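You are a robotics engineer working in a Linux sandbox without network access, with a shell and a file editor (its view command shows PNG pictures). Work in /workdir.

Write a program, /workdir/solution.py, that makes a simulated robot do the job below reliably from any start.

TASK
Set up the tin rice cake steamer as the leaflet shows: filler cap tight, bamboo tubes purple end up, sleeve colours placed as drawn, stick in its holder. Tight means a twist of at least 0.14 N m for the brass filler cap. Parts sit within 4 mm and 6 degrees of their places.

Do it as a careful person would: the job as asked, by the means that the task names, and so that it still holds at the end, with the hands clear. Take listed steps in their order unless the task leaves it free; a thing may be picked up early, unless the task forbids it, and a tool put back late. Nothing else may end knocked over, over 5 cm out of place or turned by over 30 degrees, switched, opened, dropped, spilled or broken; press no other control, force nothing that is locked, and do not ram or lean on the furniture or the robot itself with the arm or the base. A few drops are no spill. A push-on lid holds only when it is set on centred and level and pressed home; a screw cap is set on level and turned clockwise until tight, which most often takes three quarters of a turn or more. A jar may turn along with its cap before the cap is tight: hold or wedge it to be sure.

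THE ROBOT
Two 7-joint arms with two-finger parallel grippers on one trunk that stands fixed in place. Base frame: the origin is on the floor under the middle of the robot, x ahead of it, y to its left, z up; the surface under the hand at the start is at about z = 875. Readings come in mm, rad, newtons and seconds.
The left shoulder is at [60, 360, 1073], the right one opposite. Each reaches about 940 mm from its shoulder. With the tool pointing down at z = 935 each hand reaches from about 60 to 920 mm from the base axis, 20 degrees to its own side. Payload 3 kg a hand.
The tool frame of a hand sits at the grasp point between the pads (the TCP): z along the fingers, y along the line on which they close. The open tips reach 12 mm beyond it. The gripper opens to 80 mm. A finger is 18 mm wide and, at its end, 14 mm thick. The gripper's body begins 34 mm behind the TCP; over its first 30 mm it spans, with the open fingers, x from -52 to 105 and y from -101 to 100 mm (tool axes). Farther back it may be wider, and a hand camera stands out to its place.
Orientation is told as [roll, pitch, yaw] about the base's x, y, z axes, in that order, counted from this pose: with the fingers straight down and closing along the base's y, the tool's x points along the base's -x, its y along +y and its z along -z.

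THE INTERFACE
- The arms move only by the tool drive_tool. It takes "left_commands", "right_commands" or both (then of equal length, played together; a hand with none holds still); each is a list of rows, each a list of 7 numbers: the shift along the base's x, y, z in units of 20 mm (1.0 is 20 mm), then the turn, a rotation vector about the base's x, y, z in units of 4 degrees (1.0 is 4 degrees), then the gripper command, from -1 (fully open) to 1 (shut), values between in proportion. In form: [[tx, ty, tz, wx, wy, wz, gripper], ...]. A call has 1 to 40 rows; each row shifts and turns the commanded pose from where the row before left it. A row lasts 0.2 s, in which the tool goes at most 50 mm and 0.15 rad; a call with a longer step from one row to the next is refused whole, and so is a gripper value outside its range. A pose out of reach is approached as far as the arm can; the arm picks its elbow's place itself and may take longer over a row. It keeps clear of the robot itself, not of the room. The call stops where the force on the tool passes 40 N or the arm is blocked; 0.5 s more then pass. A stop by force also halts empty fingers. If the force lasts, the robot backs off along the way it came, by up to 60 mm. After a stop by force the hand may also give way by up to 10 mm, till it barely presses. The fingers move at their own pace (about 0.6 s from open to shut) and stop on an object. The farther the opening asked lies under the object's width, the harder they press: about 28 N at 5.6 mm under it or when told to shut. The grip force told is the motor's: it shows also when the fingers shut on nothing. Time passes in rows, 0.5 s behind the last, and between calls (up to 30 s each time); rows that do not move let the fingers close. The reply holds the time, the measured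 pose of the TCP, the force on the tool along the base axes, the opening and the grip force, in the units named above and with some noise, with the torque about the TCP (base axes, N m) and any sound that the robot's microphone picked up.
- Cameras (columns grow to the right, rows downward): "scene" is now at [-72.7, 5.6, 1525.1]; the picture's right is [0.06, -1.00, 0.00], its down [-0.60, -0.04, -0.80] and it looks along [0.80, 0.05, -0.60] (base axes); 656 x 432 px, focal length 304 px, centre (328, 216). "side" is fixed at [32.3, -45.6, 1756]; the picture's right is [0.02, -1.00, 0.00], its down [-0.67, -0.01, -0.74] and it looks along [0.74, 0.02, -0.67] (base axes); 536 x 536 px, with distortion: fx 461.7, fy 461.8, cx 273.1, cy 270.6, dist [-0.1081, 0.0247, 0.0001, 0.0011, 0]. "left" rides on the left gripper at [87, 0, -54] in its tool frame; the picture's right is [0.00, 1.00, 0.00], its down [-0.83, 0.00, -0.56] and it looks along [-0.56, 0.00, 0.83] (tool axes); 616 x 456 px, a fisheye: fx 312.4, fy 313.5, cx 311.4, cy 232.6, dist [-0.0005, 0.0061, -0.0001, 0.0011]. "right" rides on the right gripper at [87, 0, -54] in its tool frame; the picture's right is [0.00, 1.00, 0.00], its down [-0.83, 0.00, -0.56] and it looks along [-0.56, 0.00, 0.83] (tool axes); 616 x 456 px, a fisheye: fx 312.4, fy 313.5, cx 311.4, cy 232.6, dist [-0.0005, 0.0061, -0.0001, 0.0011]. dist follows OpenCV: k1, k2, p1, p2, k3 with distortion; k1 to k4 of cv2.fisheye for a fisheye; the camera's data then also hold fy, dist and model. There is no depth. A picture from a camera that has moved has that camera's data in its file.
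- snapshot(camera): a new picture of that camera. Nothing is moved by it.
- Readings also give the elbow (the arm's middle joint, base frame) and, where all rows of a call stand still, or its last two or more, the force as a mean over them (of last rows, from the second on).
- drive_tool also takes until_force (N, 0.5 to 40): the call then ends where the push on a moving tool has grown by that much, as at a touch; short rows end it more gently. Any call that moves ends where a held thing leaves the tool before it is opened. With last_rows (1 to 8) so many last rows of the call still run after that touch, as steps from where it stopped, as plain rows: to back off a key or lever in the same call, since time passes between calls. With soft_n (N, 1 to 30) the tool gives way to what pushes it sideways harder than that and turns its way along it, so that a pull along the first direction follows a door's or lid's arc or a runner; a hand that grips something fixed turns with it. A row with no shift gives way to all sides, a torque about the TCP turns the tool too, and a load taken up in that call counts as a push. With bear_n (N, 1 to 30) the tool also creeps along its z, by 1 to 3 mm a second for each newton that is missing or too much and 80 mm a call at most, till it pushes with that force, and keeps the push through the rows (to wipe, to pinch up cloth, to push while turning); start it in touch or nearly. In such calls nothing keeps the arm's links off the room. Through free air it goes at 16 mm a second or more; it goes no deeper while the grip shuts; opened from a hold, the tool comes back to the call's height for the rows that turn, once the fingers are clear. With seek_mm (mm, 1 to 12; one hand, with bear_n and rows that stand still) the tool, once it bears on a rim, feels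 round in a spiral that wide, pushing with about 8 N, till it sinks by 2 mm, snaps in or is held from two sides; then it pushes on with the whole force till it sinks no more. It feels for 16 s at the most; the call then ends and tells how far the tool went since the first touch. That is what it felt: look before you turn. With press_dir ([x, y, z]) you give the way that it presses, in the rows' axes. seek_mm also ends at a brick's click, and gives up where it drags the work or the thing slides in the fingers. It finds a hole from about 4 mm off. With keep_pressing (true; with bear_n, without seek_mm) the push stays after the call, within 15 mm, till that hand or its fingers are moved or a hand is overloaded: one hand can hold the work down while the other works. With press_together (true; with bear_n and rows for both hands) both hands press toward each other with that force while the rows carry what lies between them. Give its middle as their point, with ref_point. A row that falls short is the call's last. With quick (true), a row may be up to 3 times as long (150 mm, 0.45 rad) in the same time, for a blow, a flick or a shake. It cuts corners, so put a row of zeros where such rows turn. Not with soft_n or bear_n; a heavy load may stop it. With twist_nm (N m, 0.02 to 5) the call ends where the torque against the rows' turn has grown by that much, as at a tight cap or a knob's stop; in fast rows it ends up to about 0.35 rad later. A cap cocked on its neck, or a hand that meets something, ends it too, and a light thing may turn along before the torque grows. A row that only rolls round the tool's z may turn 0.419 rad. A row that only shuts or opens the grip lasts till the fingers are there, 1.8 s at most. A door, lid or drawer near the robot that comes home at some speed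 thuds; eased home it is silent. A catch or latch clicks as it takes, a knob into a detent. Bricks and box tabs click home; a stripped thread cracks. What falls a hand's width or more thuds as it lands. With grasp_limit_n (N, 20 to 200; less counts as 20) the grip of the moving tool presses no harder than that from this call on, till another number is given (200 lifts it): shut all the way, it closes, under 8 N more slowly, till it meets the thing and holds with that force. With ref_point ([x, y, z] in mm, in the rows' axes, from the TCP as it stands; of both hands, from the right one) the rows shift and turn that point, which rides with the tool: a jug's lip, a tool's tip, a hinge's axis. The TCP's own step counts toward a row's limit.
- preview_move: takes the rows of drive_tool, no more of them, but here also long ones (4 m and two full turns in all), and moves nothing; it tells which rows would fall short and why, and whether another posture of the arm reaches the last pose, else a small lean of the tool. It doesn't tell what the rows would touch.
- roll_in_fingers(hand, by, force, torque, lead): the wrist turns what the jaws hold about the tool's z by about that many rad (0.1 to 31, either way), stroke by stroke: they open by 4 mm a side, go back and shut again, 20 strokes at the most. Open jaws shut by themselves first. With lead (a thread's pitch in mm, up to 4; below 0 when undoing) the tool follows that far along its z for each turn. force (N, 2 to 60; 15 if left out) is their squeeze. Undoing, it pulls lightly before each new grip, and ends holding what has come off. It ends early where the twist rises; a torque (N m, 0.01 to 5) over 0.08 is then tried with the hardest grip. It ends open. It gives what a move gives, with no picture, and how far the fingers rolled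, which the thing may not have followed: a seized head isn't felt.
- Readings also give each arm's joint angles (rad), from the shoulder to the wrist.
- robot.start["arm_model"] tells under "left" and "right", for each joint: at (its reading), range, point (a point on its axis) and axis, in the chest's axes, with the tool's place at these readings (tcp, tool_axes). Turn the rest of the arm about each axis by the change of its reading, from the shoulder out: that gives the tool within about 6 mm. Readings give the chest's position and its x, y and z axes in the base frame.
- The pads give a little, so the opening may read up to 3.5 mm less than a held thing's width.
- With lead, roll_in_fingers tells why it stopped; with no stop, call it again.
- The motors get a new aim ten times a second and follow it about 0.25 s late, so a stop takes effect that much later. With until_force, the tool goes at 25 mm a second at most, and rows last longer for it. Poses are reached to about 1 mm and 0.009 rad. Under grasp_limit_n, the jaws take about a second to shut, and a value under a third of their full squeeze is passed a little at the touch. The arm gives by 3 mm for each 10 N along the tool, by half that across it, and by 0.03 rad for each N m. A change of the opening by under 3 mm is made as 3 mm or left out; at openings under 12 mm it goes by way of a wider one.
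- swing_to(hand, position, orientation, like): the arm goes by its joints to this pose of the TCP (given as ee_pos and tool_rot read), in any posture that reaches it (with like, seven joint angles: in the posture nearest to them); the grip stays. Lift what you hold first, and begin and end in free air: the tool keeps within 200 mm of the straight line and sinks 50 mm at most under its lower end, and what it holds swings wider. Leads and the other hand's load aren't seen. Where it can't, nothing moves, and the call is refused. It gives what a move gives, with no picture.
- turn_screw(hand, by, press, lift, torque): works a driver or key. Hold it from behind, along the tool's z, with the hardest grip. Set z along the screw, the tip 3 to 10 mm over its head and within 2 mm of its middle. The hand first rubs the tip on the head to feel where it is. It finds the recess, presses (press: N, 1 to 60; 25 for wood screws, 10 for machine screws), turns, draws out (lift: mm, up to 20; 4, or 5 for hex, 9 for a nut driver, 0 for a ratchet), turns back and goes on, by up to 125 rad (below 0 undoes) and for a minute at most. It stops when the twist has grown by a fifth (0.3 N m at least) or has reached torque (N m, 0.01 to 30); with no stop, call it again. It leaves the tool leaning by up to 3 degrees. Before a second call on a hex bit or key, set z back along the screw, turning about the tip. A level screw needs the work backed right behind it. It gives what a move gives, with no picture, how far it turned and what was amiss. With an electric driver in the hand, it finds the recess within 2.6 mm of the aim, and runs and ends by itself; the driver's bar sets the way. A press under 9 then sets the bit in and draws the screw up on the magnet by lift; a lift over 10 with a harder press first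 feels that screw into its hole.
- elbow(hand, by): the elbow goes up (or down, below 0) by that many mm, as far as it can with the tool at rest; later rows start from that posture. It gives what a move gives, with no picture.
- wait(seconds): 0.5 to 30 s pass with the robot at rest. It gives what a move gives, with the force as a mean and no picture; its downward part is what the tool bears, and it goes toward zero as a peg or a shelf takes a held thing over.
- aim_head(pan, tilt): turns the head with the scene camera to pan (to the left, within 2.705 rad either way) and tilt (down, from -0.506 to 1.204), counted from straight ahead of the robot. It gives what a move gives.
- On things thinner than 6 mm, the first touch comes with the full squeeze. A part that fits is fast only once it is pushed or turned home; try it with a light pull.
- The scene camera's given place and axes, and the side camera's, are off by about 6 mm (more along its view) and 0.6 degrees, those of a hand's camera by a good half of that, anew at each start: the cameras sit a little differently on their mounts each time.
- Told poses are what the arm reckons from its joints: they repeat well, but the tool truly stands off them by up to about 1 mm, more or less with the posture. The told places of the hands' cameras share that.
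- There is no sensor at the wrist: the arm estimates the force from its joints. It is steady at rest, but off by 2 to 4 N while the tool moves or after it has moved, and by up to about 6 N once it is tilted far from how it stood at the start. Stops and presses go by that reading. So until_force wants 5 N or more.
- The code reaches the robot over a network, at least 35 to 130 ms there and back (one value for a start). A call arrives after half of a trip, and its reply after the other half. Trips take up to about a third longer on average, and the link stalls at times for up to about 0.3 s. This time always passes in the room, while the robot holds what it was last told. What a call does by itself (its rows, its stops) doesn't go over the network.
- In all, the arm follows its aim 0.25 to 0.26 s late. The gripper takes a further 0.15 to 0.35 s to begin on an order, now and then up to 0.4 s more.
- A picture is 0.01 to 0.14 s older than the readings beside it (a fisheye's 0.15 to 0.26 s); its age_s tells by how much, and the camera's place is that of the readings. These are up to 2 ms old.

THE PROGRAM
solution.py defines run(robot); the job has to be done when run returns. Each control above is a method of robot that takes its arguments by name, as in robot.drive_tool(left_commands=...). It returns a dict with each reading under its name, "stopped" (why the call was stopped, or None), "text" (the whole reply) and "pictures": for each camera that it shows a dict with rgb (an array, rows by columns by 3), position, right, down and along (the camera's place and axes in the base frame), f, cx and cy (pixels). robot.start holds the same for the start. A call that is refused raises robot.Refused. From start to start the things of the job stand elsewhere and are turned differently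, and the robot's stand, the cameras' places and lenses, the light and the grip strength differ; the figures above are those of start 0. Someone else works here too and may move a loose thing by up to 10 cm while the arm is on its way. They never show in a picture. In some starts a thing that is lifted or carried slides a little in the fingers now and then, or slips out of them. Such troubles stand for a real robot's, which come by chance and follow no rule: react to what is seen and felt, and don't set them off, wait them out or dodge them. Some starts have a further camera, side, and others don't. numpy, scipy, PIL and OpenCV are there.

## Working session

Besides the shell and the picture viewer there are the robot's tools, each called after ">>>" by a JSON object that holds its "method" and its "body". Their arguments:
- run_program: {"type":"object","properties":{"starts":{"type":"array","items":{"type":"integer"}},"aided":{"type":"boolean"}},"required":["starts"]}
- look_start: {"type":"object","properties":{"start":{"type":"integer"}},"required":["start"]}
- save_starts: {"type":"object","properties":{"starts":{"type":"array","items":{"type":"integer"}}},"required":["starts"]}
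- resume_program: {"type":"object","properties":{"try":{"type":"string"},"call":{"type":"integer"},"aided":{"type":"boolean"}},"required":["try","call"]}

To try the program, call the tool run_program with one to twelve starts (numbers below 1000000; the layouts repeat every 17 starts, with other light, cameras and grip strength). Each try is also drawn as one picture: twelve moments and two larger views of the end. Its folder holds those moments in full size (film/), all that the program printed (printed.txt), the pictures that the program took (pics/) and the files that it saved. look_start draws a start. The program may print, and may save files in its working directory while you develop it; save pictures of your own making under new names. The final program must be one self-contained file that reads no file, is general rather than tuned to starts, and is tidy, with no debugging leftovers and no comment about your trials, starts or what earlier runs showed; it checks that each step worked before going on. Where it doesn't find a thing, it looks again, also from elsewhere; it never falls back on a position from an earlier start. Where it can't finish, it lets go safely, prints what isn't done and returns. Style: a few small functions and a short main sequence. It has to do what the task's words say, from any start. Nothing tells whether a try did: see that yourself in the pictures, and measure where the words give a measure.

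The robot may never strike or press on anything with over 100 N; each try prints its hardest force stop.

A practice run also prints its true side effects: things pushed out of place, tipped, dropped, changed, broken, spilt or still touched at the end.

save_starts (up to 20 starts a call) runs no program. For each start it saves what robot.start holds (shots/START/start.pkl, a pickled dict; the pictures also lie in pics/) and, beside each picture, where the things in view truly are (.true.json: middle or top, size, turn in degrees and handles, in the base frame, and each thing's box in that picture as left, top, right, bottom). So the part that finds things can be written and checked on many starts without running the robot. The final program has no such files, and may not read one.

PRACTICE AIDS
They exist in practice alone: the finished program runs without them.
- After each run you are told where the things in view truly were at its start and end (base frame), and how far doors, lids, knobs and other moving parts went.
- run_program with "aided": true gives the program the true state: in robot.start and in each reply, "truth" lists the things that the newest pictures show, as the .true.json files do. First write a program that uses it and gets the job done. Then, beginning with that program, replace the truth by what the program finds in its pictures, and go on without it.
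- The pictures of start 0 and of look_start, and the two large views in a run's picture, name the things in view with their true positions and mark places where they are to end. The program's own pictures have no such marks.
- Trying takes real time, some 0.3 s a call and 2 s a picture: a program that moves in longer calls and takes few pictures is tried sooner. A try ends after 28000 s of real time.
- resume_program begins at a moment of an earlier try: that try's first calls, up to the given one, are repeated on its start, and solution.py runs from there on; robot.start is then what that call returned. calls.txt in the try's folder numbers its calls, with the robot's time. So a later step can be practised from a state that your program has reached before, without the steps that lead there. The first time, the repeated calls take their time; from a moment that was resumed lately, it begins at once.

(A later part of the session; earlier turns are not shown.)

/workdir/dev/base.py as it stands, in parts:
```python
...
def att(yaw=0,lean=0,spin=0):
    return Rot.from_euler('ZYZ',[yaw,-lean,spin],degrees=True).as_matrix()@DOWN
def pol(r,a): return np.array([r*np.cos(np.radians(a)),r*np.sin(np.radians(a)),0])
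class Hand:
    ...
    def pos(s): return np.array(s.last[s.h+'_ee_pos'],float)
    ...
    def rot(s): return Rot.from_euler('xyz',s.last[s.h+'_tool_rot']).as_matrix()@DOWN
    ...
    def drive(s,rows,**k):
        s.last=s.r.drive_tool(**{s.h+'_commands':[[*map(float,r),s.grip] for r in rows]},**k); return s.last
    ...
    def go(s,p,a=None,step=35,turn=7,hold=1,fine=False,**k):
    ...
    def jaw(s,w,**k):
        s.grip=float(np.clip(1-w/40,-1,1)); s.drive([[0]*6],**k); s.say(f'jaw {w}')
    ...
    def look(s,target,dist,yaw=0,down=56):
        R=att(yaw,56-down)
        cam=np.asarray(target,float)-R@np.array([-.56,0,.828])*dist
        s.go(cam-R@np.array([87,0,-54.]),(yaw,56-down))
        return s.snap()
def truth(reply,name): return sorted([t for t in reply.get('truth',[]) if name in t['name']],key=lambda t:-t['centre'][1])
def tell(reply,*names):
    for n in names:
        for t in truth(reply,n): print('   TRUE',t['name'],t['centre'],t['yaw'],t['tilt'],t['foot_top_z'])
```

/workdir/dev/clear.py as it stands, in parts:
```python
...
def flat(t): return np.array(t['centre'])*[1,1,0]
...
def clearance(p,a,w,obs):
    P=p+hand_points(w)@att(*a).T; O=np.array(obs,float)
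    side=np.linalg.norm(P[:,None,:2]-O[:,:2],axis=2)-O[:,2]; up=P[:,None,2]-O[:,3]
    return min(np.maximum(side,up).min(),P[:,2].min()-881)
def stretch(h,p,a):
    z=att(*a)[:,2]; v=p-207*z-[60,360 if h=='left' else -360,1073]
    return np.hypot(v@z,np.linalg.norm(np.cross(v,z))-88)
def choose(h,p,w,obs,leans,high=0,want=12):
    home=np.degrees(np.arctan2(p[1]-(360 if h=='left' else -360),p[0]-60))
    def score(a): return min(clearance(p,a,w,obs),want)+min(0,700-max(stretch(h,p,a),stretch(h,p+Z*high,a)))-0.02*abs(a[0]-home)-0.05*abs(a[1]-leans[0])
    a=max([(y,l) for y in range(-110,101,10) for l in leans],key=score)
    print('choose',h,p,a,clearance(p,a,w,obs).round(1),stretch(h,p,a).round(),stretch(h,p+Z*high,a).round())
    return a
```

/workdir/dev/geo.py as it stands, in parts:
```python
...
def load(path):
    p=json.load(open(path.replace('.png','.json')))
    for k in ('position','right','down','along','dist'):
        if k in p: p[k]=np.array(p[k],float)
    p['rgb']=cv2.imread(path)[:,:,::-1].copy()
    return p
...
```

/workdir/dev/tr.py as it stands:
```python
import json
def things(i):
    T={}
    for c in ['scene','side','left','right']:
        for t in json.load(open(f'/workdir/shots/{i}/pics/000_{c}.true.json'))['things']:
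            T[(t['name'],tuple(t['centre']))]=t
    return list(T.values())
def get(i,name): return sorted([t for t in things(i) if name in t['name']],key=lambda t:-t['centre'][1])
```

View /workdir/tmp/a.png

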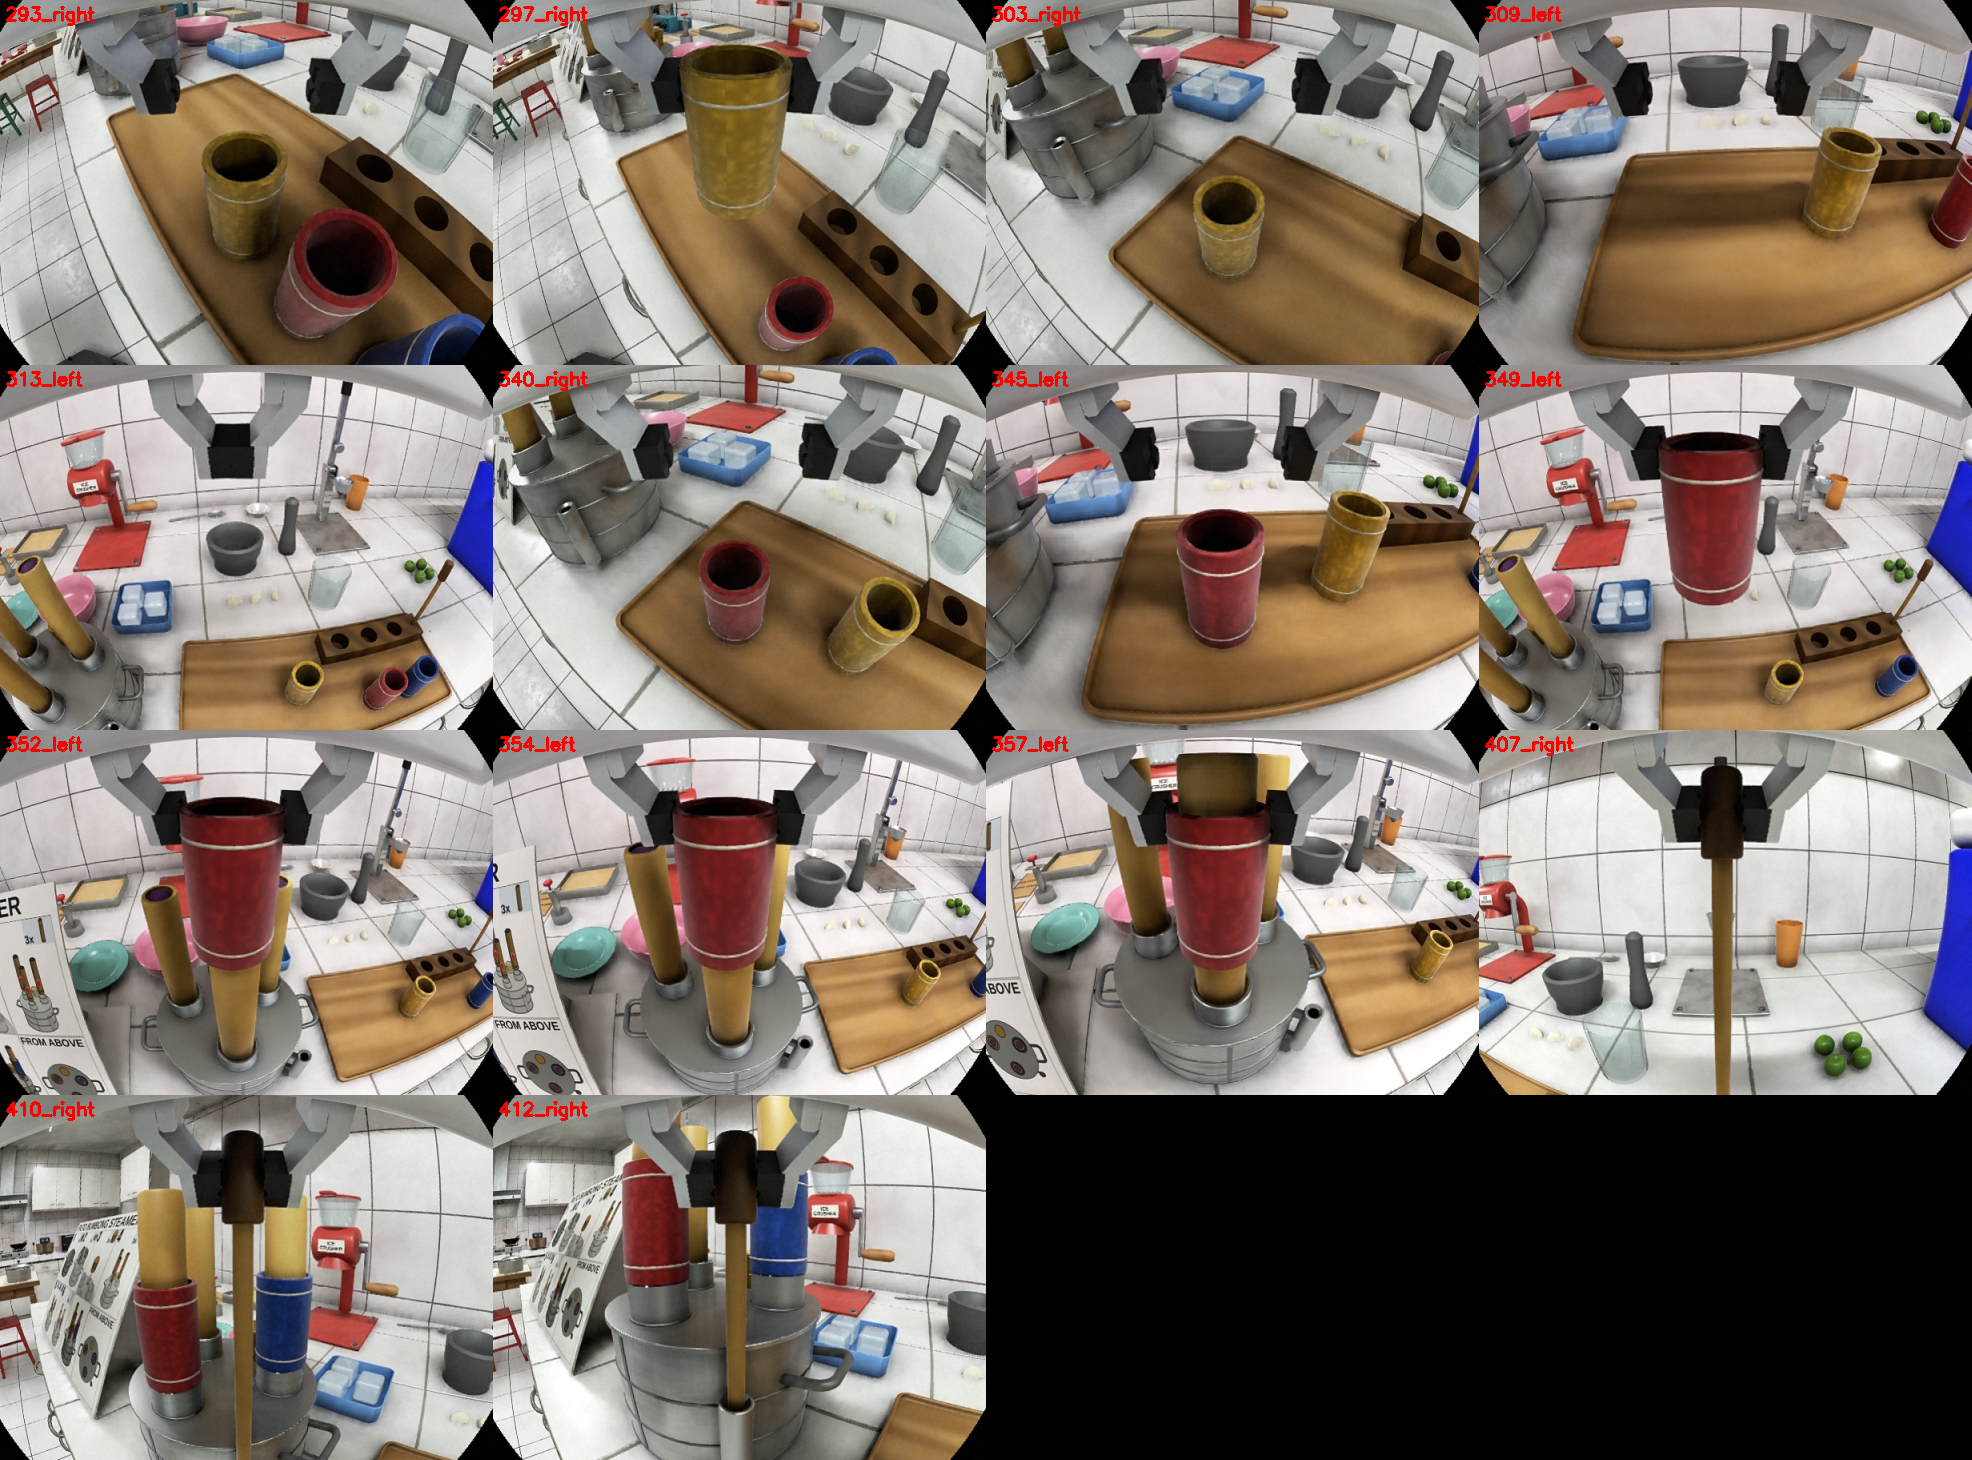

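```bash
cd /workdir
ls runs/014_start5/pics | head -6; cat runs/014_start5/pics/309_left.json | head -c 900; echo; cat > dev/t1.py <<'E'
from tr import *
exec(open('/workdir/dev/base.py').read()); exec(open('/workdir/dev/clear.py').read())
def head(h,p): return np.degrees(np.arctan2(p[1]-(360 if h=='left' else -360),p[0]-60))
def minlean(h,p,lim=705):
    for l in range(0,90,5):
        if stretch(h,p,(head(h,p),l))<lim: return l
for i in range(17):
    b=get(i,'boiler')[0]; B=flat(b); by=b['yaw']+90; H=B+pol(96.3,by-129.7); l=get(i,'lid')[0]; C=flat(l); S=C+pol(32.5,l['yaw']+270)
    lf=get(i,'leaflet'); st=flat(get(i,'stick')[0]); t=flat(get(i,'tube')[0]); rel=C+[-33,22,0]
    print(i,B[:2],by,'hold',minlean('right',H+Z*945),'stick',minlean('right',H+Z*1135),'pipe',minlean('left',B+pol(55,by)+Z*1035),stretch('left',B+pol(55,by)+Z*1035,(0,0)).round(),'slv',minlean('left',B+pol(50,by-65)+Z*1215),'lid',minlean('left',S+Z*1030),stretch('left',S+Z*910,(l['yaw'],10)).round(),'relay',minlean('left',rel+Z*1170),minlean('left',rel+Z*910),minlean('right',rel+Z*1100),'rack',minlean('right',t+Z*1100),'leaf',[(np.array(q['centre'])-B,q['yaw'],q['size']) for q in lf])
E
dev/py dev/t1.py
```

```text
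289_scene.json
289_scene.png
293_right.json
293_right.png
297_right.json
297_right.png
{"position": [567.8, 34.6, 1010.1], "right": [0.1764, 0.9844, -0.0013], "down": [0.5732, -0.1016, 0.8131], "along": [0.8002, -0.1442, -0.5822], "f": 312.4, "cx": 311.4, "cy": 232.6, "fy": 313.5, "dist": [-0.0005, 0.0061, -0.0001, 0.0011], "model": "fisheye", "age_s": 0.196}
0 [735. 253.] -5.0 hold 10 stick 20 pipe 0 672.0 slv 5 lid 0 642.0 relay 5 0 0 rack 5 leaf []
1 [737. 242.] 4.0 hold 10 stick 20 pipe 0 674.0 slv 5 lid 0 641.0 relay 5 0 0 rack 5 leaf []
2 [662. 239.] 0.0 hold 0 stick 5 pipe 0 604.0 slv 0 lid 0 596.0 relay 0 0 0 rack 0 leaf []
3 [738. 192.] 5.0 hold 0 stick 15 pipe 0 684.0 slv 10 lid 5 668.0 relay 10 0 0 rack 0 leaf []
4 [670. 188.] 6.0 hold 0 stick 0 pipe 0 621.0 slv 0 lid 0 625.0 relay 0 0 0 rack 0 leaf []
5 [696. 241.] 3.0 hold 0 stick 10 pipe 0 635.0 slv 0 lid 0 601.0 relay 0 0 0 rack 0 leaf []
6 [657. 251.] -1.0 hold 0 stick 5 pipe 0 598.0 slv 0 lid 0 602.0 relay 0 0 0 rack 0 leaf []
7 [686. 253.] -6.0 hold 0 stick 10 pipe 0 625.0 slv 0 lid 0 591.0 relay 0 0 0 rack 0 leaf []
8 [688. 307.] 1.0 hold 10 stick 20 pipe 0 620.0 slv 0 lid 0 564.0 relay 0 0 0 rack 0 leaf []
9 [669. 194.] -4.0 hold 0 stick 0 pipe 0 621.0 slv 0 lid 0 617.0 relay 0 0 0 rack 0 leaf []
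10 [682. 203.] -5.0 hold 0 stick 5 pipe 0 631.0 slv 0 lid 0 618.0 relay 0 0 0 rack 0 leaf []
11 [679. 196.] -6.0 hold 0 stick 0 pipe 0 630.0 slv 0 lid 0 627.0 relay 0 0 0 rack 0 leaf []
12 [665. 245.] 0.0 hold 0 stick 5 pipe 0 606.0 slv 0 lid 0 599.0 relay 0 0 0 rack 0 leaf []
13 [659. 211.] -1.0 hold 0 stick 0 pipe 0 607.0 slv 0 lid 0 622.0 relay 0 0 0 rack 0 leaf []
14 [761. 153.] 1.0 hold 0 stick 10 pipe 5 716.0 slv 15 lid 10 687.0 relay 15 0 0 rack 0 leaf []
15 [667. 195.] -4.0 hold 0 stick 0 pipe 0 619.0 slv 0 lid 0 628.0 relay 0 0 0 rack 0 leaf []
16 [703. 235.] 3.0 hold 0 stick 10 pipe 0 643.0 slv 0 lid 0 599.0 relay 0 0 0 rack 0 leaf []
```

```bash
cd /workdir && df -h . | tail -1; dev/py -c "
from tr import *
print([get(i,'boiler')[0]['foot_top_z'] for i in range(17)])
import pickle
for i in range(17):
    s=pickle.load(open(f'shots/{i}/start.pkl','rb')); print(i,s['left_ee_pos'],s['left_tool_rot'],s['right_ee_pos'],s['right_tool_rot'],s['chest position'])
"
cat > dev/a1.py <<'E'
SLEEVES=('yellow','red','blue')
TRUE=dict(cap='cap',tube='tube',stick='stick',lid='lid',boiler='boiler',yellow='sleeve',red='sleeve',blue='sleeve')
DIM=dict(cap=(16,32),tube=(15,150),stick=(9,175),lid=(83,34),yellow=(20.5,70),red=(20.5,70),blue=(20.5,70))
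class W: pass
LOG=[]
def snap(h,tag):
    p=h.snap(); LOG.append(dict(tag=tag,hand=h.h,cam=list(map(float,p['position'])),tcp=h.pos.tolist(),att=h.a.tolist(),width=h.last[h.h+'_width'],truth=[{k:t[k] for k in ('name','centre','yaw','tilt','foot_top_z')} for t in h.shot['truth']]))
    json.dump(LOG,open('log.json','w')); return h.shot
def near(shot,kind,p):
    T=[t for t in truth(shot,TRUE[kind])]
    return min(T,key=lambda t:np.linalg.norm(np.array(t['centre'])-p)) if T else None
def obstacles(skip=None):
    B,by=W.B,W.by
    o=[[*B[:2],83,1016]]+[[*(B+pol(90,by+k))[:2],30,968] for k in (90,-90)]+[[*(B+pol(96,by-130))[:2],9,958]]
    o+=[[*(B+[-95+k*115,160,0])[:2],10,900+260*k] for k in np.linspace(0,1,8)]
    for n,p in W.at.items():
        if n!=skip: r,h=DIM[n.rstrip('012')]; o.append([p[0],p[1],r,p[2]+h])
    return o
def travel(h,p,a,load=0,skip=None,r=25):
    obs=obstacles(skip); a=np.r_[a,0][:3]; w=h.last[h.h+'_width']; O=np.array(obs)
    for z in np.arange(max(h.p[2],p[2]),1300,10):
        ok=True
        for t in np.linspace(0,1,12):
            q=(h.p+(p-h.p)*t)*[1,1,0]+Z*z
            if clearance(q,h.a+(a-h.a)*t,w,obs)<15 or (load and np.maximum(np.linalg.norm(O[:,:2]-q[:2],axis=1)-O[:,2]-r,z-load-O[:,3]).min()<10): ok=False;break
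        if ok: break
    if z>h.p[2]+1: h.go(h.p*[1,1,0]+Z*z,step=25)
    if h.last['stopped']: print('!!',h.last['text'][:300])
    h.go(p*[1,1,0]+Z*z,a)
    if h.last['stopped']: print('!!',h.last['text'][:300])
    h.go(p,fine=True)
def park(h):
    travel(h,np.array([480,330 if h.h=='left' else -380,1200.]),(0,0))
class Lost(Exception): pass
def held(h,kind,tag):
    s=snap(h,'held '+kind+' '+tag); t=near(s,kind,h.pos-Z*40); w=h.last[h.h+'_width']
    d=att(h.a[0]).T@(np.array(t['centre'])-h.pos)*[-1,1,-1] if t else None
    print('HELD',kind,tag,h.h,'w',w,'d',None if d is None else d.round(1),t and (t['tilt'],round(t['yaw']-h.a[0])%360))
    if w<3:
        h.r.wait(seconds=2); s=h.r.snapshot(camera='scene'); tell(s,TRUE[kind]); raise Lost(kind)
    return t
def fetch(h,name,z,w,leans):
    kind=name.rstrip('012')
    for k in range(4):
        p=W.at[name]; g=p*[1,1,0]+Z*z
        a=choose(h.h,g,w,obstacles(name),leans,high=100)
        h.jaw(w); travel(h,g+Z*50,a)
        s=snap(h,'pick '+kind); t=near(s,kind,p+Z*DIM[kind][1]/2)
        others=[q for n,q in W.at.items() if n!=name and TRUE[n.rstrip('012')]==TRUE[kind]]
        T=[t for t in truth(h.r.snapshot(camera='scene') if t is None or np.linalg.norm((flat(t)-p)[:2])>8 else s,TRUE[kind]) if all(np.linalg.norm((flat(t)-q)[:2])>8 for q in others)]
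        t=min(T,key=lambda t:np.linalg.norm((flat(t)-p)[:2]))
        q=flat(t)+Z*881; W.at[name]=q
        if np.linalg.norm(q-p)>8: print('MOVED',name,p,q,t); continue
        h.go(q*[1,1,0]+Z*(z+30),fine=True); h.go(q*[1,1,0]+Z*z,step=8,until_force=8); h.jaw(0)
        if h.last[h.h+'_width']>5: del W.at[name]; h.by(Z*45,step=15); held(h,kind,'lifted'); return
        print('EMPTY',name); h.by(Z*50)
    raise Lost(name)
def relay(name,z,w,leans):
    kind=name.rstrip('012'); h=W.R
    fetch(h,name,z,w,leans)
    spot=W.relay
    a=choose('right',spot+Z*z,w,obstacles(),(h.a[1],))
    travel(h,spot+Z*(z+25),a,load=z-881); held(h,kind,'relay')
    h.go(spot+Z*(z-15),step=3,until_force=6); h.jaw(w); W.at[name]=spot+Z*881; h.by(Z*50); snap(h,'stood '+kind); park(h)
def run(robot):
    try: job(robot)
    except Lost as e: print('LOST',e)
    s=robot.snapshot(camera='scene'); tell(s,'leaflet'); print('END')
def job(robot):
    Hand.say=lambda s,tag: s.last['stopped'] and print('  ',tag[:26],s.h,s.pos,s.last[s.h+'_ft_force'],s.last['stopped'][:110])
    L=W.L=Hand(robot,'left'); R=W.R=Hand(robot,'right'); s=robot.start
    b=truth(s,'boiler')[0]; l=truth(s,'lid')[0]
    W.B=flat(b); C=flat(l); W.by=b['yaw']+90; ly=l['yaw']+90
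    W.at={'lid':C+Z*881}
    for n,t in zip(SLEEVES,truth(s,'sleeve')): W.at[n]=flat(t)+Z*881
    for i,t in enumerate(truth(s,'tube')): W.at['tube%d'%i]=flat(t)+Z*881
    for n in ('stick','cap'): W.at[n]=flat(truth(s,n)[0])+Z*881
    W.relay=C+[-33,22,0]
    L.go([600,200,1230],(0,0)); snap(L,'survey'); R.go([600,-330,1230],(0,0)); snap(R,'survey')
    L.go([600,380,1150],(10,15)); snap(L,'leaflet'); L.go(W.B+[-100,215,1020],(0,20)); snap(L,'leaflet'); L.by([-30,0,200])
    park(L)
    for k in (-35,25,85): R.go(C+Z*1130-pol(30,k),(k,0),fine=True); snap(R,'calib')
    R.go([620,-200,1180],(0,0)); snap(R,'survey'); park(R)
    for k in (50,-10,-70): L.go(W.B+Z*1180-pol(30,k),(k,0),fine=True); snap(L,'boiler')
    for k in (30,-30,-90): L.go(C+Z*1130-pol(30,k),(k,0),fine=True); snap(L,'calib')
    # lid
    for k in range(3):
        S=C+pol(32.5,ly+180); L.jaw(16); travel(L,S+Z*970,(ly-90,10)); l=truth(snap(L,'pick lid'),'lid')[0]
        d=np.linalg.norm(flat(l)-C); C=flat(l); ly=l['yaw']+90; W.at['lid']=C+Z*881
        if d<5: break
        print('MOVED lid',l)
    S=C+pol(32.5,ly+180); L.go(S+Z*935,fine=True); L.go(S+Z*910,step=5,until_force=8); L.jaw(0); del W.at['lid']
    L.by(Z*60,step=15); held(L,'lid','lifted'); L.go(S+Z*1050,step=20)
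    T=W.B+pol(32.5,W.by+180)
    L.go(T+[-20,-60,1050],(W.by-90,10)); held(L,'lid','near')
    L.go(T+Z*1030,fine=True); l=held(L,'lid','over'); b=truth(L.shot,'boiler')
    if b and np.linalg.norm(flat(b[0])-W.B)>3: print('MOVED boiler',b); raise Lost('boiler')
    L.by(W.B-flat(l),fine=True)
    L.by(-Z*35,step=3,until_force=9); L.jaw(16); L.by(Z*80); L.go(W.B+[-20,0,1130],(0,0)); tell(snap(L,'lidded'),'lid','boiler'); park(L)
    # cap
    relay('cap',908,46,(20,0,10,30,40,50))
    P=W.B+pol(55,W.by); lean=0 if stretch('left',P+Z*1040,(0,0))<700 else 12
    fetch(L,'cap',912,46,(lean,))
    travel(L,P+Z*1075,(0,lean),load=35); held(L,'cap','high'); b=truth(L.shot,'boiler')[0]; W.B=flat(b); W.by=b['yaw']+90; P=W.B+pol(55,W.by)
    H=W.B+pol(100.3,W.by-129.7)
    R.jaw(36); R.go([520,-20,1100],(50,55)); R.go(H+Z*945-70*att(50,55)[:,2],fine=True); b=truth(snap(R,'holder'),'boiler')[0]
    if np.linalg.norm(flat(b)-W.B)>3: print('MOVED boiler',b); raise Lost('boiler')
    R.go(H+Z*945,step=8,until_force=10); R.jaw(0); print('holder',R.last['right_width'],R.last['right_ft_force'])
    L.go(P+Z*1040,(60,lean),fine=True); c=held(L,'cap','over'); L.by((P-flat(c)),fine=True); L.by(-Z*30,step=2,until_force=6)
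    p=L.pos
    for k in range(14):
        span=180 if lean==0 else 120
        L.go(L.p-Z*span/180,(60-span,lean),turn=7.5,twist_nm=0.3,hold=3)
        print('stroke',k,L.pos,L.last['left_ft_force'],L.last['left_wrist_torque'],L.last['left_width']); st=L.last['stopped']
        if st:
            x=L.rot[:,1]; L.a[0]=np.degrees(np.arctan2(-x[0],x[1])); robot.wait(seconds=1); L.drive([[0]*6]*3); t1=L.last['left_wrist_torque'][2]
        L.jaw(38)
        if st:
            L.drive([[0]*6]*3); print('TORQUE',t1-L.last['left_wrist_torque'][2]); tell(snap(L,'tight'),'cap','boiler')
            if k>3: break
        L.go(L.p,(60,lean),turn=8); L.jaw(0)
    R.jaw(36); R.by(-70*att(50,55)[:,2]); R.go([520,-20,1100]); park(R)
    L.by(Z*70); L.go(W.B+[-20,0,1130],(0,0)); s=snap(L,'capped'); tell(s,'cap','boiler','lid'); park(L)
    for i,k in enumerate((65,-65,180)):
        n='tube%d'%i
        relay(n,1015,44,(20,30,40)); fetch(L,n,1015,44,(20,))
        l=truth(s,'lid')[0]; S=flat(l)+pol(50,l['yaw']+90+k)
        a=choose('left',S+Z*1117,44,obstacles(),(20,),high=50)
        travel(L,S+Z*1155,a,load=134); t=held(L,'tube','over'); s=L.shot; l=truth(s,'lid')[0]; S=flat(l)+pol(50,l['yaw']+90+k)
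        L.by(S-flat(t),fine=True); L.by(-Z*48,step=3,until_force=6); L.jaw(44); L.by(Z*70); tell(snap(L,'tubed'),'tube'); W.at[n]=S+Z*983; park(L)
    for n,i in (('yellow',0),('blue',1),('red',2)):
        relay(n,943,54,(10,0,20,30)); fetch(L,n,949,54,(20,))
        S=W.at['tube%d'%i]*[1,1,0]
        a=choose('left',S+Z*1112,54,obstacles('tube%d'%i),(20,),high=110)
        travel(L,S+Z*1235+pol(45,a[0]+90),a,load=70); held(L,n,'beside')
        L.go(S+Z*1212,fine=True); t=held(L,n,'over'); S=flat(near(L.shot,'tube',S+Z*1058))
        L.by(S-flat(t),fine=True); L.by(-Z*25,step=3,until_force=6)
        if not L.last['stopped']: L.go(L.p*[1,1,0]+Z*1110,step=5,until_force=6)
        L.jaw(50); L.go(L.p*[1,1,0]+Z*1190); tell(snap(L,'sleeved'),'sleeve'); park(L)
    H=W.B+pol(96.3,W.by-129.7)
    fetch(R,'stick',1040,30,(28,))
    a=choose('right',H+Z*1058,30,obstacles(),(28,),high=80)
    R.go(R.p*[1,1,0]+Z*1130); R.go(H-pol(60,a[0])+Z*1130,a); R.go(H+Z*1130,fine=True); t=held(R,'stick','over')
    L.look(H+Z*1000,300,-20,35); snap(L,'stick side')
    R.by(H-flat(t),fine=True); R.by(-Z*85,step=4,until_force=6); R.jaw(30); R.by(-pol(60,a[0])+Z*50); tell(snap(R,'sticked'),'stick'); park(R)
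    L.go(W.B+[-90,0,1230],(0,0)); snap(L,'final'); park(L)
E
cat dev/base.py dev/clear.py dev/a1.py > solution.py
```

```text
/dev/vda        252G  1.6G   80G   2% /
[[875.0, 995.0], [875.0, 995.0], [875.0, 995.0], [875.0, 995.0], [875.0, 995.0], [875.0, 995.0], [875.0, 995.0], [875.0, 995.0], [875.0, 995.0], [875.0, 995.0], [875.0, 995.0], [875.0, 995.0], [875.0, 995.0], [875.0, 995.0], [875.0, 995.0], [875.0, 995.0], [875.0, 995.0]]
0 [621.2, 223.7, 1233.7] [0.0, -0.002, 0.0] [587.3, -364.4, 1208.0] [0.0, 0.0, 0.0] [0.0, 0.0, 1073.1]
1 [643.2, 161.2, 1198.5] [0.0, 0.0, 0.0] [545.0, -327.3, 1252.8] [0.0, 0.0, 0.0] [0.1, 0.0, 1073.1]
2 [593.2, 171.4, 1210.6] [0.0, 0.0, 0.0] [569.8, -270.0, 1263.9] [-0.002, -0.002, -0.004] [-0.0, 0.1, 1073.2]
3 [579.1, 140.3, 1240.1] [0.0, -0.002, 0.0] [580.9, -302.1, 1186.8] [0.0, 0.0, -0.002] [-0.0, -0.1, 1073.0]
4 [463.2, 143.6, 1254.5] [0.0, 0.0, 0.0] [449.9, -346.4, 1237.7] [0.0, 0.0, 0.0] [-0.1, -0.0, 1073.0]
5 [609.0, 209.7, 1176.0] [0.0, 0.0, -0.002] [542.9, -259.6, 1178.0] [0.0, 0.0, -0.002] [0.1, 0.1, 1073.1]
6 [500.2, 134.7, 1192.9] [0.0, 0.002, 0.0] [471.8, -208.4, 1243.7] [0.0, 0.0, 0.0] [0.2, -0.0, 1072.8]
7 [504.8, 191.8, 1188.9] [0.0, 0.0, 0.0] [497.8, -311.1, 1251.8] [0.0, -0.001, -0.002] [0.0, -0.2, 1073.1]
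8 [553.7, 196.8, 1199.4] [0.0, -0.002, 0.0] [490.1, -236.6, 1256.5] [0.0, 0.0, 0.0] [0.1, 0.1, 1073.0]
9 [617.9, 144.7, 1254.2] [0.0, 0.0, 0.0] [523.6, -331.1, 1175.0] [0.0, 0.0, 0.0] [-0.1, -0.1, 1073.0]
10 [544.0, 77.2, 1265.6] [0.002, 0.002, 0.0] [431.2, -286.5, 1165.8] [0.0, 0.0, 0.0] [-0.0, -0.0, 1073.0]
11 [478.2, 81.9, 1255.7] [0.0, 0.0, 0.0] [445.7, -324.9, 1218.6] [0.0, 0.0, 0.0] [-0.1, 0.2, 1073.1]
12 [589.6, 193.4, 1202.2] [0.0, 0.0, 0.0] [515.0, -299.0, 1247.1] [0.0, 0.0, 0.0] [0.1, -0.2, 1073.1]
13 [477.6, 85.6, 1218.5] [0.0, 0.0, 0.0] [567.3, -389.0, 1234.8] [0.0, 0.0, 0.0] [-0.1, 0.1, 1073.0]
14 [477.0, 91.3, 1262.4] [0.0, -0.002, 0.0] [458.8, -379.5, 1173.2] [0.0, 0.0, -0.004] [0.1, 0.0, 1073.0]
15 [500.2, 154.8, 1227.5] [0.0, 0.0, 0.0] [477.9, -348.0, 1166.7] [0.0, 0.0, 0.0] [-0.1, -0.0, 1072.9]
16 [520.4, 188.9, 1191.6] [0.0, 0.0, 0.0] [595.8, -281.8, 1187.0] [-0.002, 0.002, 0.0] [0.0, -0.1, 1072.9]
```

>>> {"method": "run_program", "body": {"starts": [14,0], "aided": true}}

```text
start 14: the program crashed; ended at 8 s after 8 calls; force stops 0; side effects: none; picture: runs/015_start14/film.png
truly, at the start (base frame, mm): tin steamer boiler middle [761.0, 153.0, 935.0], turned -89.0 degrees; tin nozzle lid middle [732.0, -107.0, 898.0], turned -57.0 degrees; bamboo tube middle [781.0, -260.0, 956.0], turned -92.0 degrees; cloth grip sleeve middle [677.0, -292.0, 916.0], turned -92.0 degrees; bamboo tube middle [779.0, -316.0, 956.0], turned -92.0 degrees; cloth grip sleeve middle [675.0, -356.0, 916.0], turned -92.0 degrees; bamboo tube middle [777.0, -372.0, 956.0], turned -92.0 degrees; cloth grip sleeve middle [679.0, -229.0, 916.0], turned -92.0 degrees; push stick middle [773.0, -418.0, 969.0], turned -92.0 degrees; brass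 filler cap middle [676.0, -410.0, 897.0], turned -92.0 degrees; steamer parts tray middle [727.0, -225.0, 892.0], turned -92.0 degrees
truly, at the end (base frame, mm): tin steamer boiler middle [761.0, 153.0, 935.0], turned -89.0 degrees; tin nozzle lid middle [732.0, -107.0, 898.0], turned -57.0 degrees; bamboo tube middle [781.0, -260.0, 956.0], turned -92.0 degrees; cloth grip sleeve middle [677.0, -292.0, 916.0], turned -92.0 degrees; bamboo tube middle [779.0, -316.0, 956.0], turned -92.0 degrees; cloth grip sleeve middle [675.0, -356.0, 916.0], turned -92.0 degrees; bamboo tube middle [777.0, -372.0, 956.0], turned -92.0 degrees; cloth grip sleeve middle [679.0, -229.0, 916.0], turned -92.0 degrees; push stick middle [773.0, -418.0, 969.0], turned -92.0 degrees; brass filler cap middle [676.0, -410.0, 897.0], turned -92.0 degrees; steamer leaflet middle [745.0, 521.0, 1008.0], turned -89.0 degrees; saucer middle [935.0, 385.0, 884.0], turned -180.0 degrees; melamine bowl middle [935.0, 225.0, 903.0], turned -180.0 degrees; steamer parts tray middle [727.0, -225.0, 892.0], turned -92.0 degrees; bowl cabinet left drawer middle [765.0, 230.0, 674.0], slid to 0.0 (shut 0.0, open 328.0); soup sachet middle [716.0, 490.0, 651.0], turned -90.0 degrees
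truly, parts that move: bowl cabinet left drawer slides from 0 (shut) to 328 (open) mm: 0 at the start, 0 to 0 on the way, 0 at the end
Traceback (most recent call last):
  File "solution.py", line 140, in run
    try: job(robot)
         ~~~^^^^^^^
  File "solution.py", line 154, in job
    L.go([600,380,1150],(10,15)); snap(L,'leaflet'); L.go(W.B+[-100,215,1020],(0,20)); snap(L,'leaflet'); L.by([-30,0,200])
                                                                                       ~~~~^^^^^^^^^^^^^
  File "solution.py", line 81, in snap
    p=h.snap(); LOG.append(dict(tag=tag,hand=h.h,cam=list(map(float,p['position'])),tcp=h.pos.tolist(),att=h.a.tolist(),width=h.last[h.h+'_width'],truth=[{k:t[k] for k in ('name','centre','yaw','tilt','foot_top_z')} for t in h.shot['truth']]))
                                                                                                                                                             ~^^^
KeyError: 'yaw'

start 0: the program crashed; ended at 7 s after 8 calls; force stops 0; side effects: none; picture: runs/015_start0/film.png
truly, at the start (base frame, mm): tin steamer boiler middle [735.0, 253.0, 935.0], turned -95.0 degrees; tin nozzle lid middle [743.0, -6.0, 898.0], turned -53.0 degrees; bamboo tube middle [803.0, -155.0, 956.0], turned -88.0 degrees; cloth grip sleeve middle [701.0, -194.0, 916.0], turned -88.0 degrees; bamboo tube middle [805.0, -211.0, 956.0], turned -88.0 degrees; cloth grip sleeve middle [703.0, -258.0, 916.0], turned -88.0 degrees; bamboo tube middle [807.0, -267.0, 956.0], turned -88.0 degrees; cloth grip sleeve middle [699.0, -130.0, 916.0], turned -88.0 degrees; push stick middle [807.0, -313.0, 969.0], turned -88.0 degrees; brass filler cap middle [708.0, -312.0, 897.0],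 turned -88.0 degrees; steamer parts tray middle [747.0, -124.0, 892.0], turned -88.0 degrees; ice block middle [911.0, 188.0, 896.0], turned -180.0 degrees
truly, at the end (base frame, mm): tin steamer boiler middle [735.0, 253.0, 935.0], turned -95.0 degrees; tin nozzle lid middle [743.0, -6.0, 898.0], turned -53.0 degrees; bamboo tube middle [803.0, -155.0, 956.0], turned -88.0 degrees; cloth grip sleeve middle [701.0, -194.0, 916.0], turned -88.0 degrees; bamboo tube middle [805.0, -211.0, 956.0], turned -88.0 degrees; cloth grip sleeve middle [703.0, -258.0, 916.0], turned -88.0 degrees; bamboo tube middle [807.0, -267.0, 956.0], turned -88.0 degrees; cloth grip sleeve middle [699.0, -130.0, 916.0], turned -88.0 degrees; push stick middle [807.0, -313.0, 969.0], turned -88.0 degrees; brass filler cap middle [708.0, -312.0, 897.0], turned -88.0 degrees; steamer leaflet middle [733.0, 616.0, 1008.0], turned -90.0 degrees; saucer middle [935.0, 485.0, 884.0], turned -180.0 degrees; melamine bowl middle [935.0, 325.0, 903.0], turned -180.0 degrees; bowl cabinet left drawer middle [765.0, 330.0, 674.0], slid to 0.0 (shut 0.0, open 328.0); soup sachet middle [716.0, 590.0, 651.0], turned -90.0 degrees; baking cabinet right drawer middle [765.0, 650.0, 674.0], slid to 0.0 (shut 0.0, open 328.0)
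truly, parts that move: bowl cabinet left drawer slides from 0 (shut) to 328 (open) mm: 0 at the start, 0 to 0 on the way, 0 at the end; baking cabinet right drawer slides from 0 (shut) to 328 (open) mm: 0 at the start, 0 to 0 on the way, 0 at the end
Traceback (most recent call last):
  File "solution.py", line 140, in run
    try: job(robot)
         ~~~^^^^^^^
  File "solution.py", line 154, in job
    L.go([600,380,1150],(10,15)); snap(L,'leaflet'); L.go(W.B+[-100,215,1020],(0,20)); snap(L,'leaflet'); L.by([-30,0,200])
                                                                                       ~~~~^^^^^^^^^^^^^
  File "solution.py", line 81, in snap
    p=h.snap(); LOG.append(dict(tag=tag,hand=h.h,cam=list(map(float,p['position'])),tcp=h.pos.tolist(),att=h.a.tolist(),width=h.last[h.h+'_width'],truth=[{k:t[k] for k in ('name','centre','yaw','tilt','foot_top_z')} for t in h.shot['truth']]))
                                                                                                                                                             ~^^^
KeyError: 'yaw'
```

```bash
cd /workdir && sed -i "s/{k:t\[k\] for k in ('name'/{k:t.get(k) for k in ('name'/" dev/a1.py && cat dev/base.py dev/clear.py dev/a1.py > solution.py
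```

```text
(no output)
```

>>> {"method": "run_program", "body": {"starts": [14,0], "aided": true}}

```text
start 14: the program crashed; ended at 43 s after 31 calls; force stops 0; side effects: none; picture: runs/016_start14/film.png
truly, at the start (base frame, mm): tin steamer boiler middle [761.0, 153.0, 935.0], turned -89.0 degrees; tin nozzle lid middle [732.0, -107.0, 898.0], turned -57.0 degrees; bamboo tube middle [781.0, -260.0, 956.0], turned -92.0 degrees; cloth grip sleeve middle [677.0, -292.0, 916.0], turned -92.0 degrees; bamboo tube middle [779.0, -316.0, 956.0], turned -92.0 degrees; cloth grip sleeve middle [675.0, -356.0, 916.0], turned -92.0 degrees; bamboo tube middle [777.0, -372.0, 956.0], turned -92.0 degrees; cloth grip sleeve middle [679.0, -229.0, 916.0], turned -92.0 degrees; push stick middle [773.0, -418.0, 969.0], turned -92.0 degrees; brass filler cap middle [676.0, -410.0, 897.0], turned -92.0 degrees; steamer parts tray middle [727.0, -225.0, 892.0], turned -92.0 degrees
truly, at the end (base frame, mm): tin steamer boiler middle [761.0, 153.0, 935.0], turned -89.0 degrees; tin nozzle lid middle [732.0, -107.0, 898.0], turned -57.0 degrees; bamboo tube middle [781.0, -260.0, 956.0], turned -92.0 degrees; cloth grip sleeve middle [677.0, -292.0, 916.0], turned -92.0 degrees; bamboo tube middle [779.0, -316.0, 956.0], turned -92.0 degrees; cloth grip sleeve middle [675.0, -356.0, 916.0], turned -92.0 degrees; bamboo tube middle [777.0, -372.0, 956.0], turned -92.0 degrees; cloth grip sleeve middle [679.0, -229.0, 916.0], turned -92.0 degrees; push stick middle [773.0, -418.0, 969.0], turned -92.0 degrees; brass filler cap middle [676.0, -410.0, 897.0], turned -92.0 degrees; ice block middle [911.0, 88.0, 896.0], turned -180.0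 degrees; ice block middle [935.0, 40.0, 896.0], turned -180.0 degrees; ice tub middle [935.0, 65.0, 890.0], turned -180.0 degrees; ice block middle [959.0, 88.0, 896.0], turned -180.0 degrees; garlic clove middle [940.0, -110.0, 882.0], turned -90.0 degrees; steamer parts tray middle [727.0, -225.0, 892.0], turned -92.0 degrees
truly, parts that move: bowl cabinet left drawer slides from 0 (shut) to 328 (open) mm: 0 at the start, 0 to 0 on the way, 0 at the end; ice crusher lid turns from 0 (shut) to 110 (open) degrees: -0 at the start, -0 to -0 on the way, -0 at the end
Traceback (most recent call last):
  File "solution.py", line 140, in run
    try: job(robot)
         ~~~^^^^^^^
  File "solution.py", line 159, in job
    for k in (30,-30,-90): L.go(C+Z*1130-pol(30,k),(k,0),fine=True); snap(L,'calib')
                           ~~~~^^^^^^^^^^^^^^^^^^^^^^^^^^^^^^^^^^^^
  File "solution.py", line 35, in go
    if s.sync() and fine: s.go(p)
                          ~~~~^^^
  File "solution.py", line 31, in go
    s.drive(rows[i:i+40],**k)
    ~~~~~~~^^^^^^^^^^^^^^^^^^
  File "solution.py", line 18, in drive
    s.last=s.r.drive_tool(**{s.h+'_commands':[[*map(float,r),s.grip] for r in rows]},**k); return s.last
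           ~~~~~~~~~~~~~~^^^^^^^^^^^^^^^^^^^^^^^^^^^^^^^^^^^^^^^^^^^^^^^^^^^^^^^^^^^^^^^^
Refused: row 1 steps farther than a row can; nothing moved

start 0: the program ran to its end; ended at 710 s after 422 calls; force stops 0; side effects: none; picture: runs/016_start0/film.png
truly, at the start (base frame, mm): tin steamer boiler middle [735.0, 253.0, 935.0], turned -95.0 degrees; tin nozzle lid middle [743.0, -6.0, 898.0], turned -53.0 degrees; bamboo tube middle [803.0, -155.0, 956.0], turned -88.0 degrees; cloth grip sleeve middle [701.0, -194.0, 916.0], turned -88.0 degrees; bamboo tube middle [805.0, -211.0, 956.0], turned -88.0 degrees; cloth grip sleeve middle [703.0, -258.0, 916.0], turned -88.0 degrees; bamboo tube middle [807.0, -267.0, 956.0], turned -88.0 degrees; cloth grip sleeve middle [699.0, -130.0, 916.0], turned -88.0 degrees; push stick middle [807.0, -313.0, 969.0], turned -88.0 degrees; brass filler cap middle [708.0, -312.0, 897.0], turned -88.0 degrees; steamer parts tray middle [747.0, -124.0, 892.0], turned -88.0 degrees; ice block middle [911.0, 188.0, 896.0], turned -180.0 degrees
truly, at the end (base frame, mm): tin steamer boiler middle [735.0, 253.0, 935.0], turned -95.0 degrees; tin nozzle lid middle [735.0, 252.0, 990.0], turned -94.0 degrees; bamboo tube middle [759.0, 295.0, 1058.0], turned -18.0 degrees; cloth grip sleeve middle [685.0, 254.0, 1042.0], turned -58.0 degrees; bamboo tube middle [753.0, 206.0, 1058.0], turned 22.0 degrees; cloth grip sleeve middle [753.0, 206.0, 1042.0], turned 72.0 degrees; bamboo tube middle [685.0, 255.0, 1058.0], turned 22.0 degrees; cloth grip sleeve middle [760.0, 295.0, 1042.0], turned -148.0 degrees; push stick middle [667.0, 187.0, 987.0], turned -48.0 degrees; brass filler cap middle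 [790.0, 248.0, 1000.0], turned -27.0 degrees; steamer leaflet middle [733.0, 616.0, 1008.0], turned -90.0 degrees
truly, parts that move: bowl cabinet left drawer slides from 0 (shut) to 328 (open) mm: 0 at the start, 0 to 0 on the way, 0 at the end; baking cabinet right drawer slides from 0 (shut) to 328 (open) mm: 0 at the start, 0 to 0 on the way, 0 at the end; ice crusher lid turns from 0 (shut) to 110 (open) degrees: -0 at the start, -0 to -0 on the way, -0 at the end; bowl cabinet right drawer slides from 0 (shut) to 328 (open) mm: 0 at the start, 0 to 0 on the way, 0 at the end
3.] (-50, 10) 13.6 550.0 570.0
HELD blue lifted right w 40.0 d [ -0.1  -0.1 -27.6] (0, 322)
choose right [710.  16. 943.] (30, np.float64(10.0)) 35.2 631.0 631.0
HELD blue relay right w 40.0 d [  0.3  -0.4 -27.1] (0, 322)
   go err[ 0.9  0.1 15.1] [-0 right [710.9  16.1 943.1] [-1.5, 0.0, -0.4] stopped in row 12 (right hand): the force on the tool changed by as much as was asked; the commanded pose now 
choose left [710.  16. 949.] (-20, 20) 12.6 584.0 599.0
HELD blue lifted left w 39.4 d [ -0.1  -0.  -33.1] (1, 12)
choose left [ 752.91839748  205.32097868 1112.        ] (60, 20) 12.6 645.0 691.0
HELD blue beside left w 39.4 d [  0.7   0.3 -33.3] (0, 12)
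HELD blue over left w 39.4 d [  0.2   0.  -32.8] (0, 12)
   TRUE cloth grip sleeve [760.0, 295.0, 1042.0] -148.0 0 [1007.0, 1077.0]
   TRUE cloth grip sleeve [753.0, 206.0, 1042.0] 72.0 0 [1007.0, 1077.0]
   TRUE cloth grip sleeve [701.0, -194.0, 916.0] -88.0 0 [881.0, 951.0]
choose right [ 701. -194.  943.] (10, 10) 48.6 543.0 562.0
HELD red lifted right w 40.0 d [  0.3  -0.8 -27.2] (0, 261)
choose right [710.  16. 943.] (30, np.float64(10.0)) 35.2 631.0 631.0
HELD red relay right w 40.0 d [  0.8  -0.1 -26.3] (1, 261)
   go err[-0.4  0.4 14.6] [-0 right [709.6  16.4 942.6] [-1.7, 0.0, 2.0] stopped in row 11 (right hand): the force on the tool changed by as much as was asked; the commanded pose now 
choose left [710.  16. 949.] (-20, 20) 12.6 584.0 599.0
HELD red lifted left w 39.6 d [ -1.4  -0.3 -32.4] (0, 311)
choose left [ 685.12179749  255.48782369 1112.        ] (-10, 20) 32.8 522.0 574.0
HELD red beside left w 39.6 d [ -1.3   0.3 -32.7] (0, 312)
HELD red over left w 39.6 d [ -1.2  -0.  -33.1] (0, 312)
   TRUE cloth grip sleeve [760.0, 295.0, 1042.0] -148.0 0 [1007.0, 1077.0]
   TRUE cloth grip sleeve [685.0, 254.0, 1042.0] -58.0 0 [1007.0, 1077.0]
   TRUE cloth grip sleeve [753.0, 206.0, 1042.0] 72.0 0 [1007.0, 1077.0]
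choose right [ 807. -313. 1040.] (0, 28) 139.7 584.0 610.0
HELD stick lifted right w 15.2 d [ -0.4  -0.4 -71.3] (0, 272)
choose right [ 667.26309012  184.55001067 1058.        ] (40, 28) 27.2 653.0 673.0
HELD stick over right w 15.2 d [ -0.7   0.2 -70.7] (0, 272)
   go err[ 1.3 -0.3 12.4] [-0 right [ 667.8  184.8 1057.4] [-2.1, -0.6, 1.3] stopped in row 21 (right hand): the force on the tool changed by as much as was asked; the commanded pose now 
   TRUE push stick [667.0, 187.0, 987.0] -48.0 2 [899.0, 1074.0]
   TRUE steamer leaflet [733.0, 616.0, 1008.0] -90.0 0 [875.0, 1140.0]
END
```

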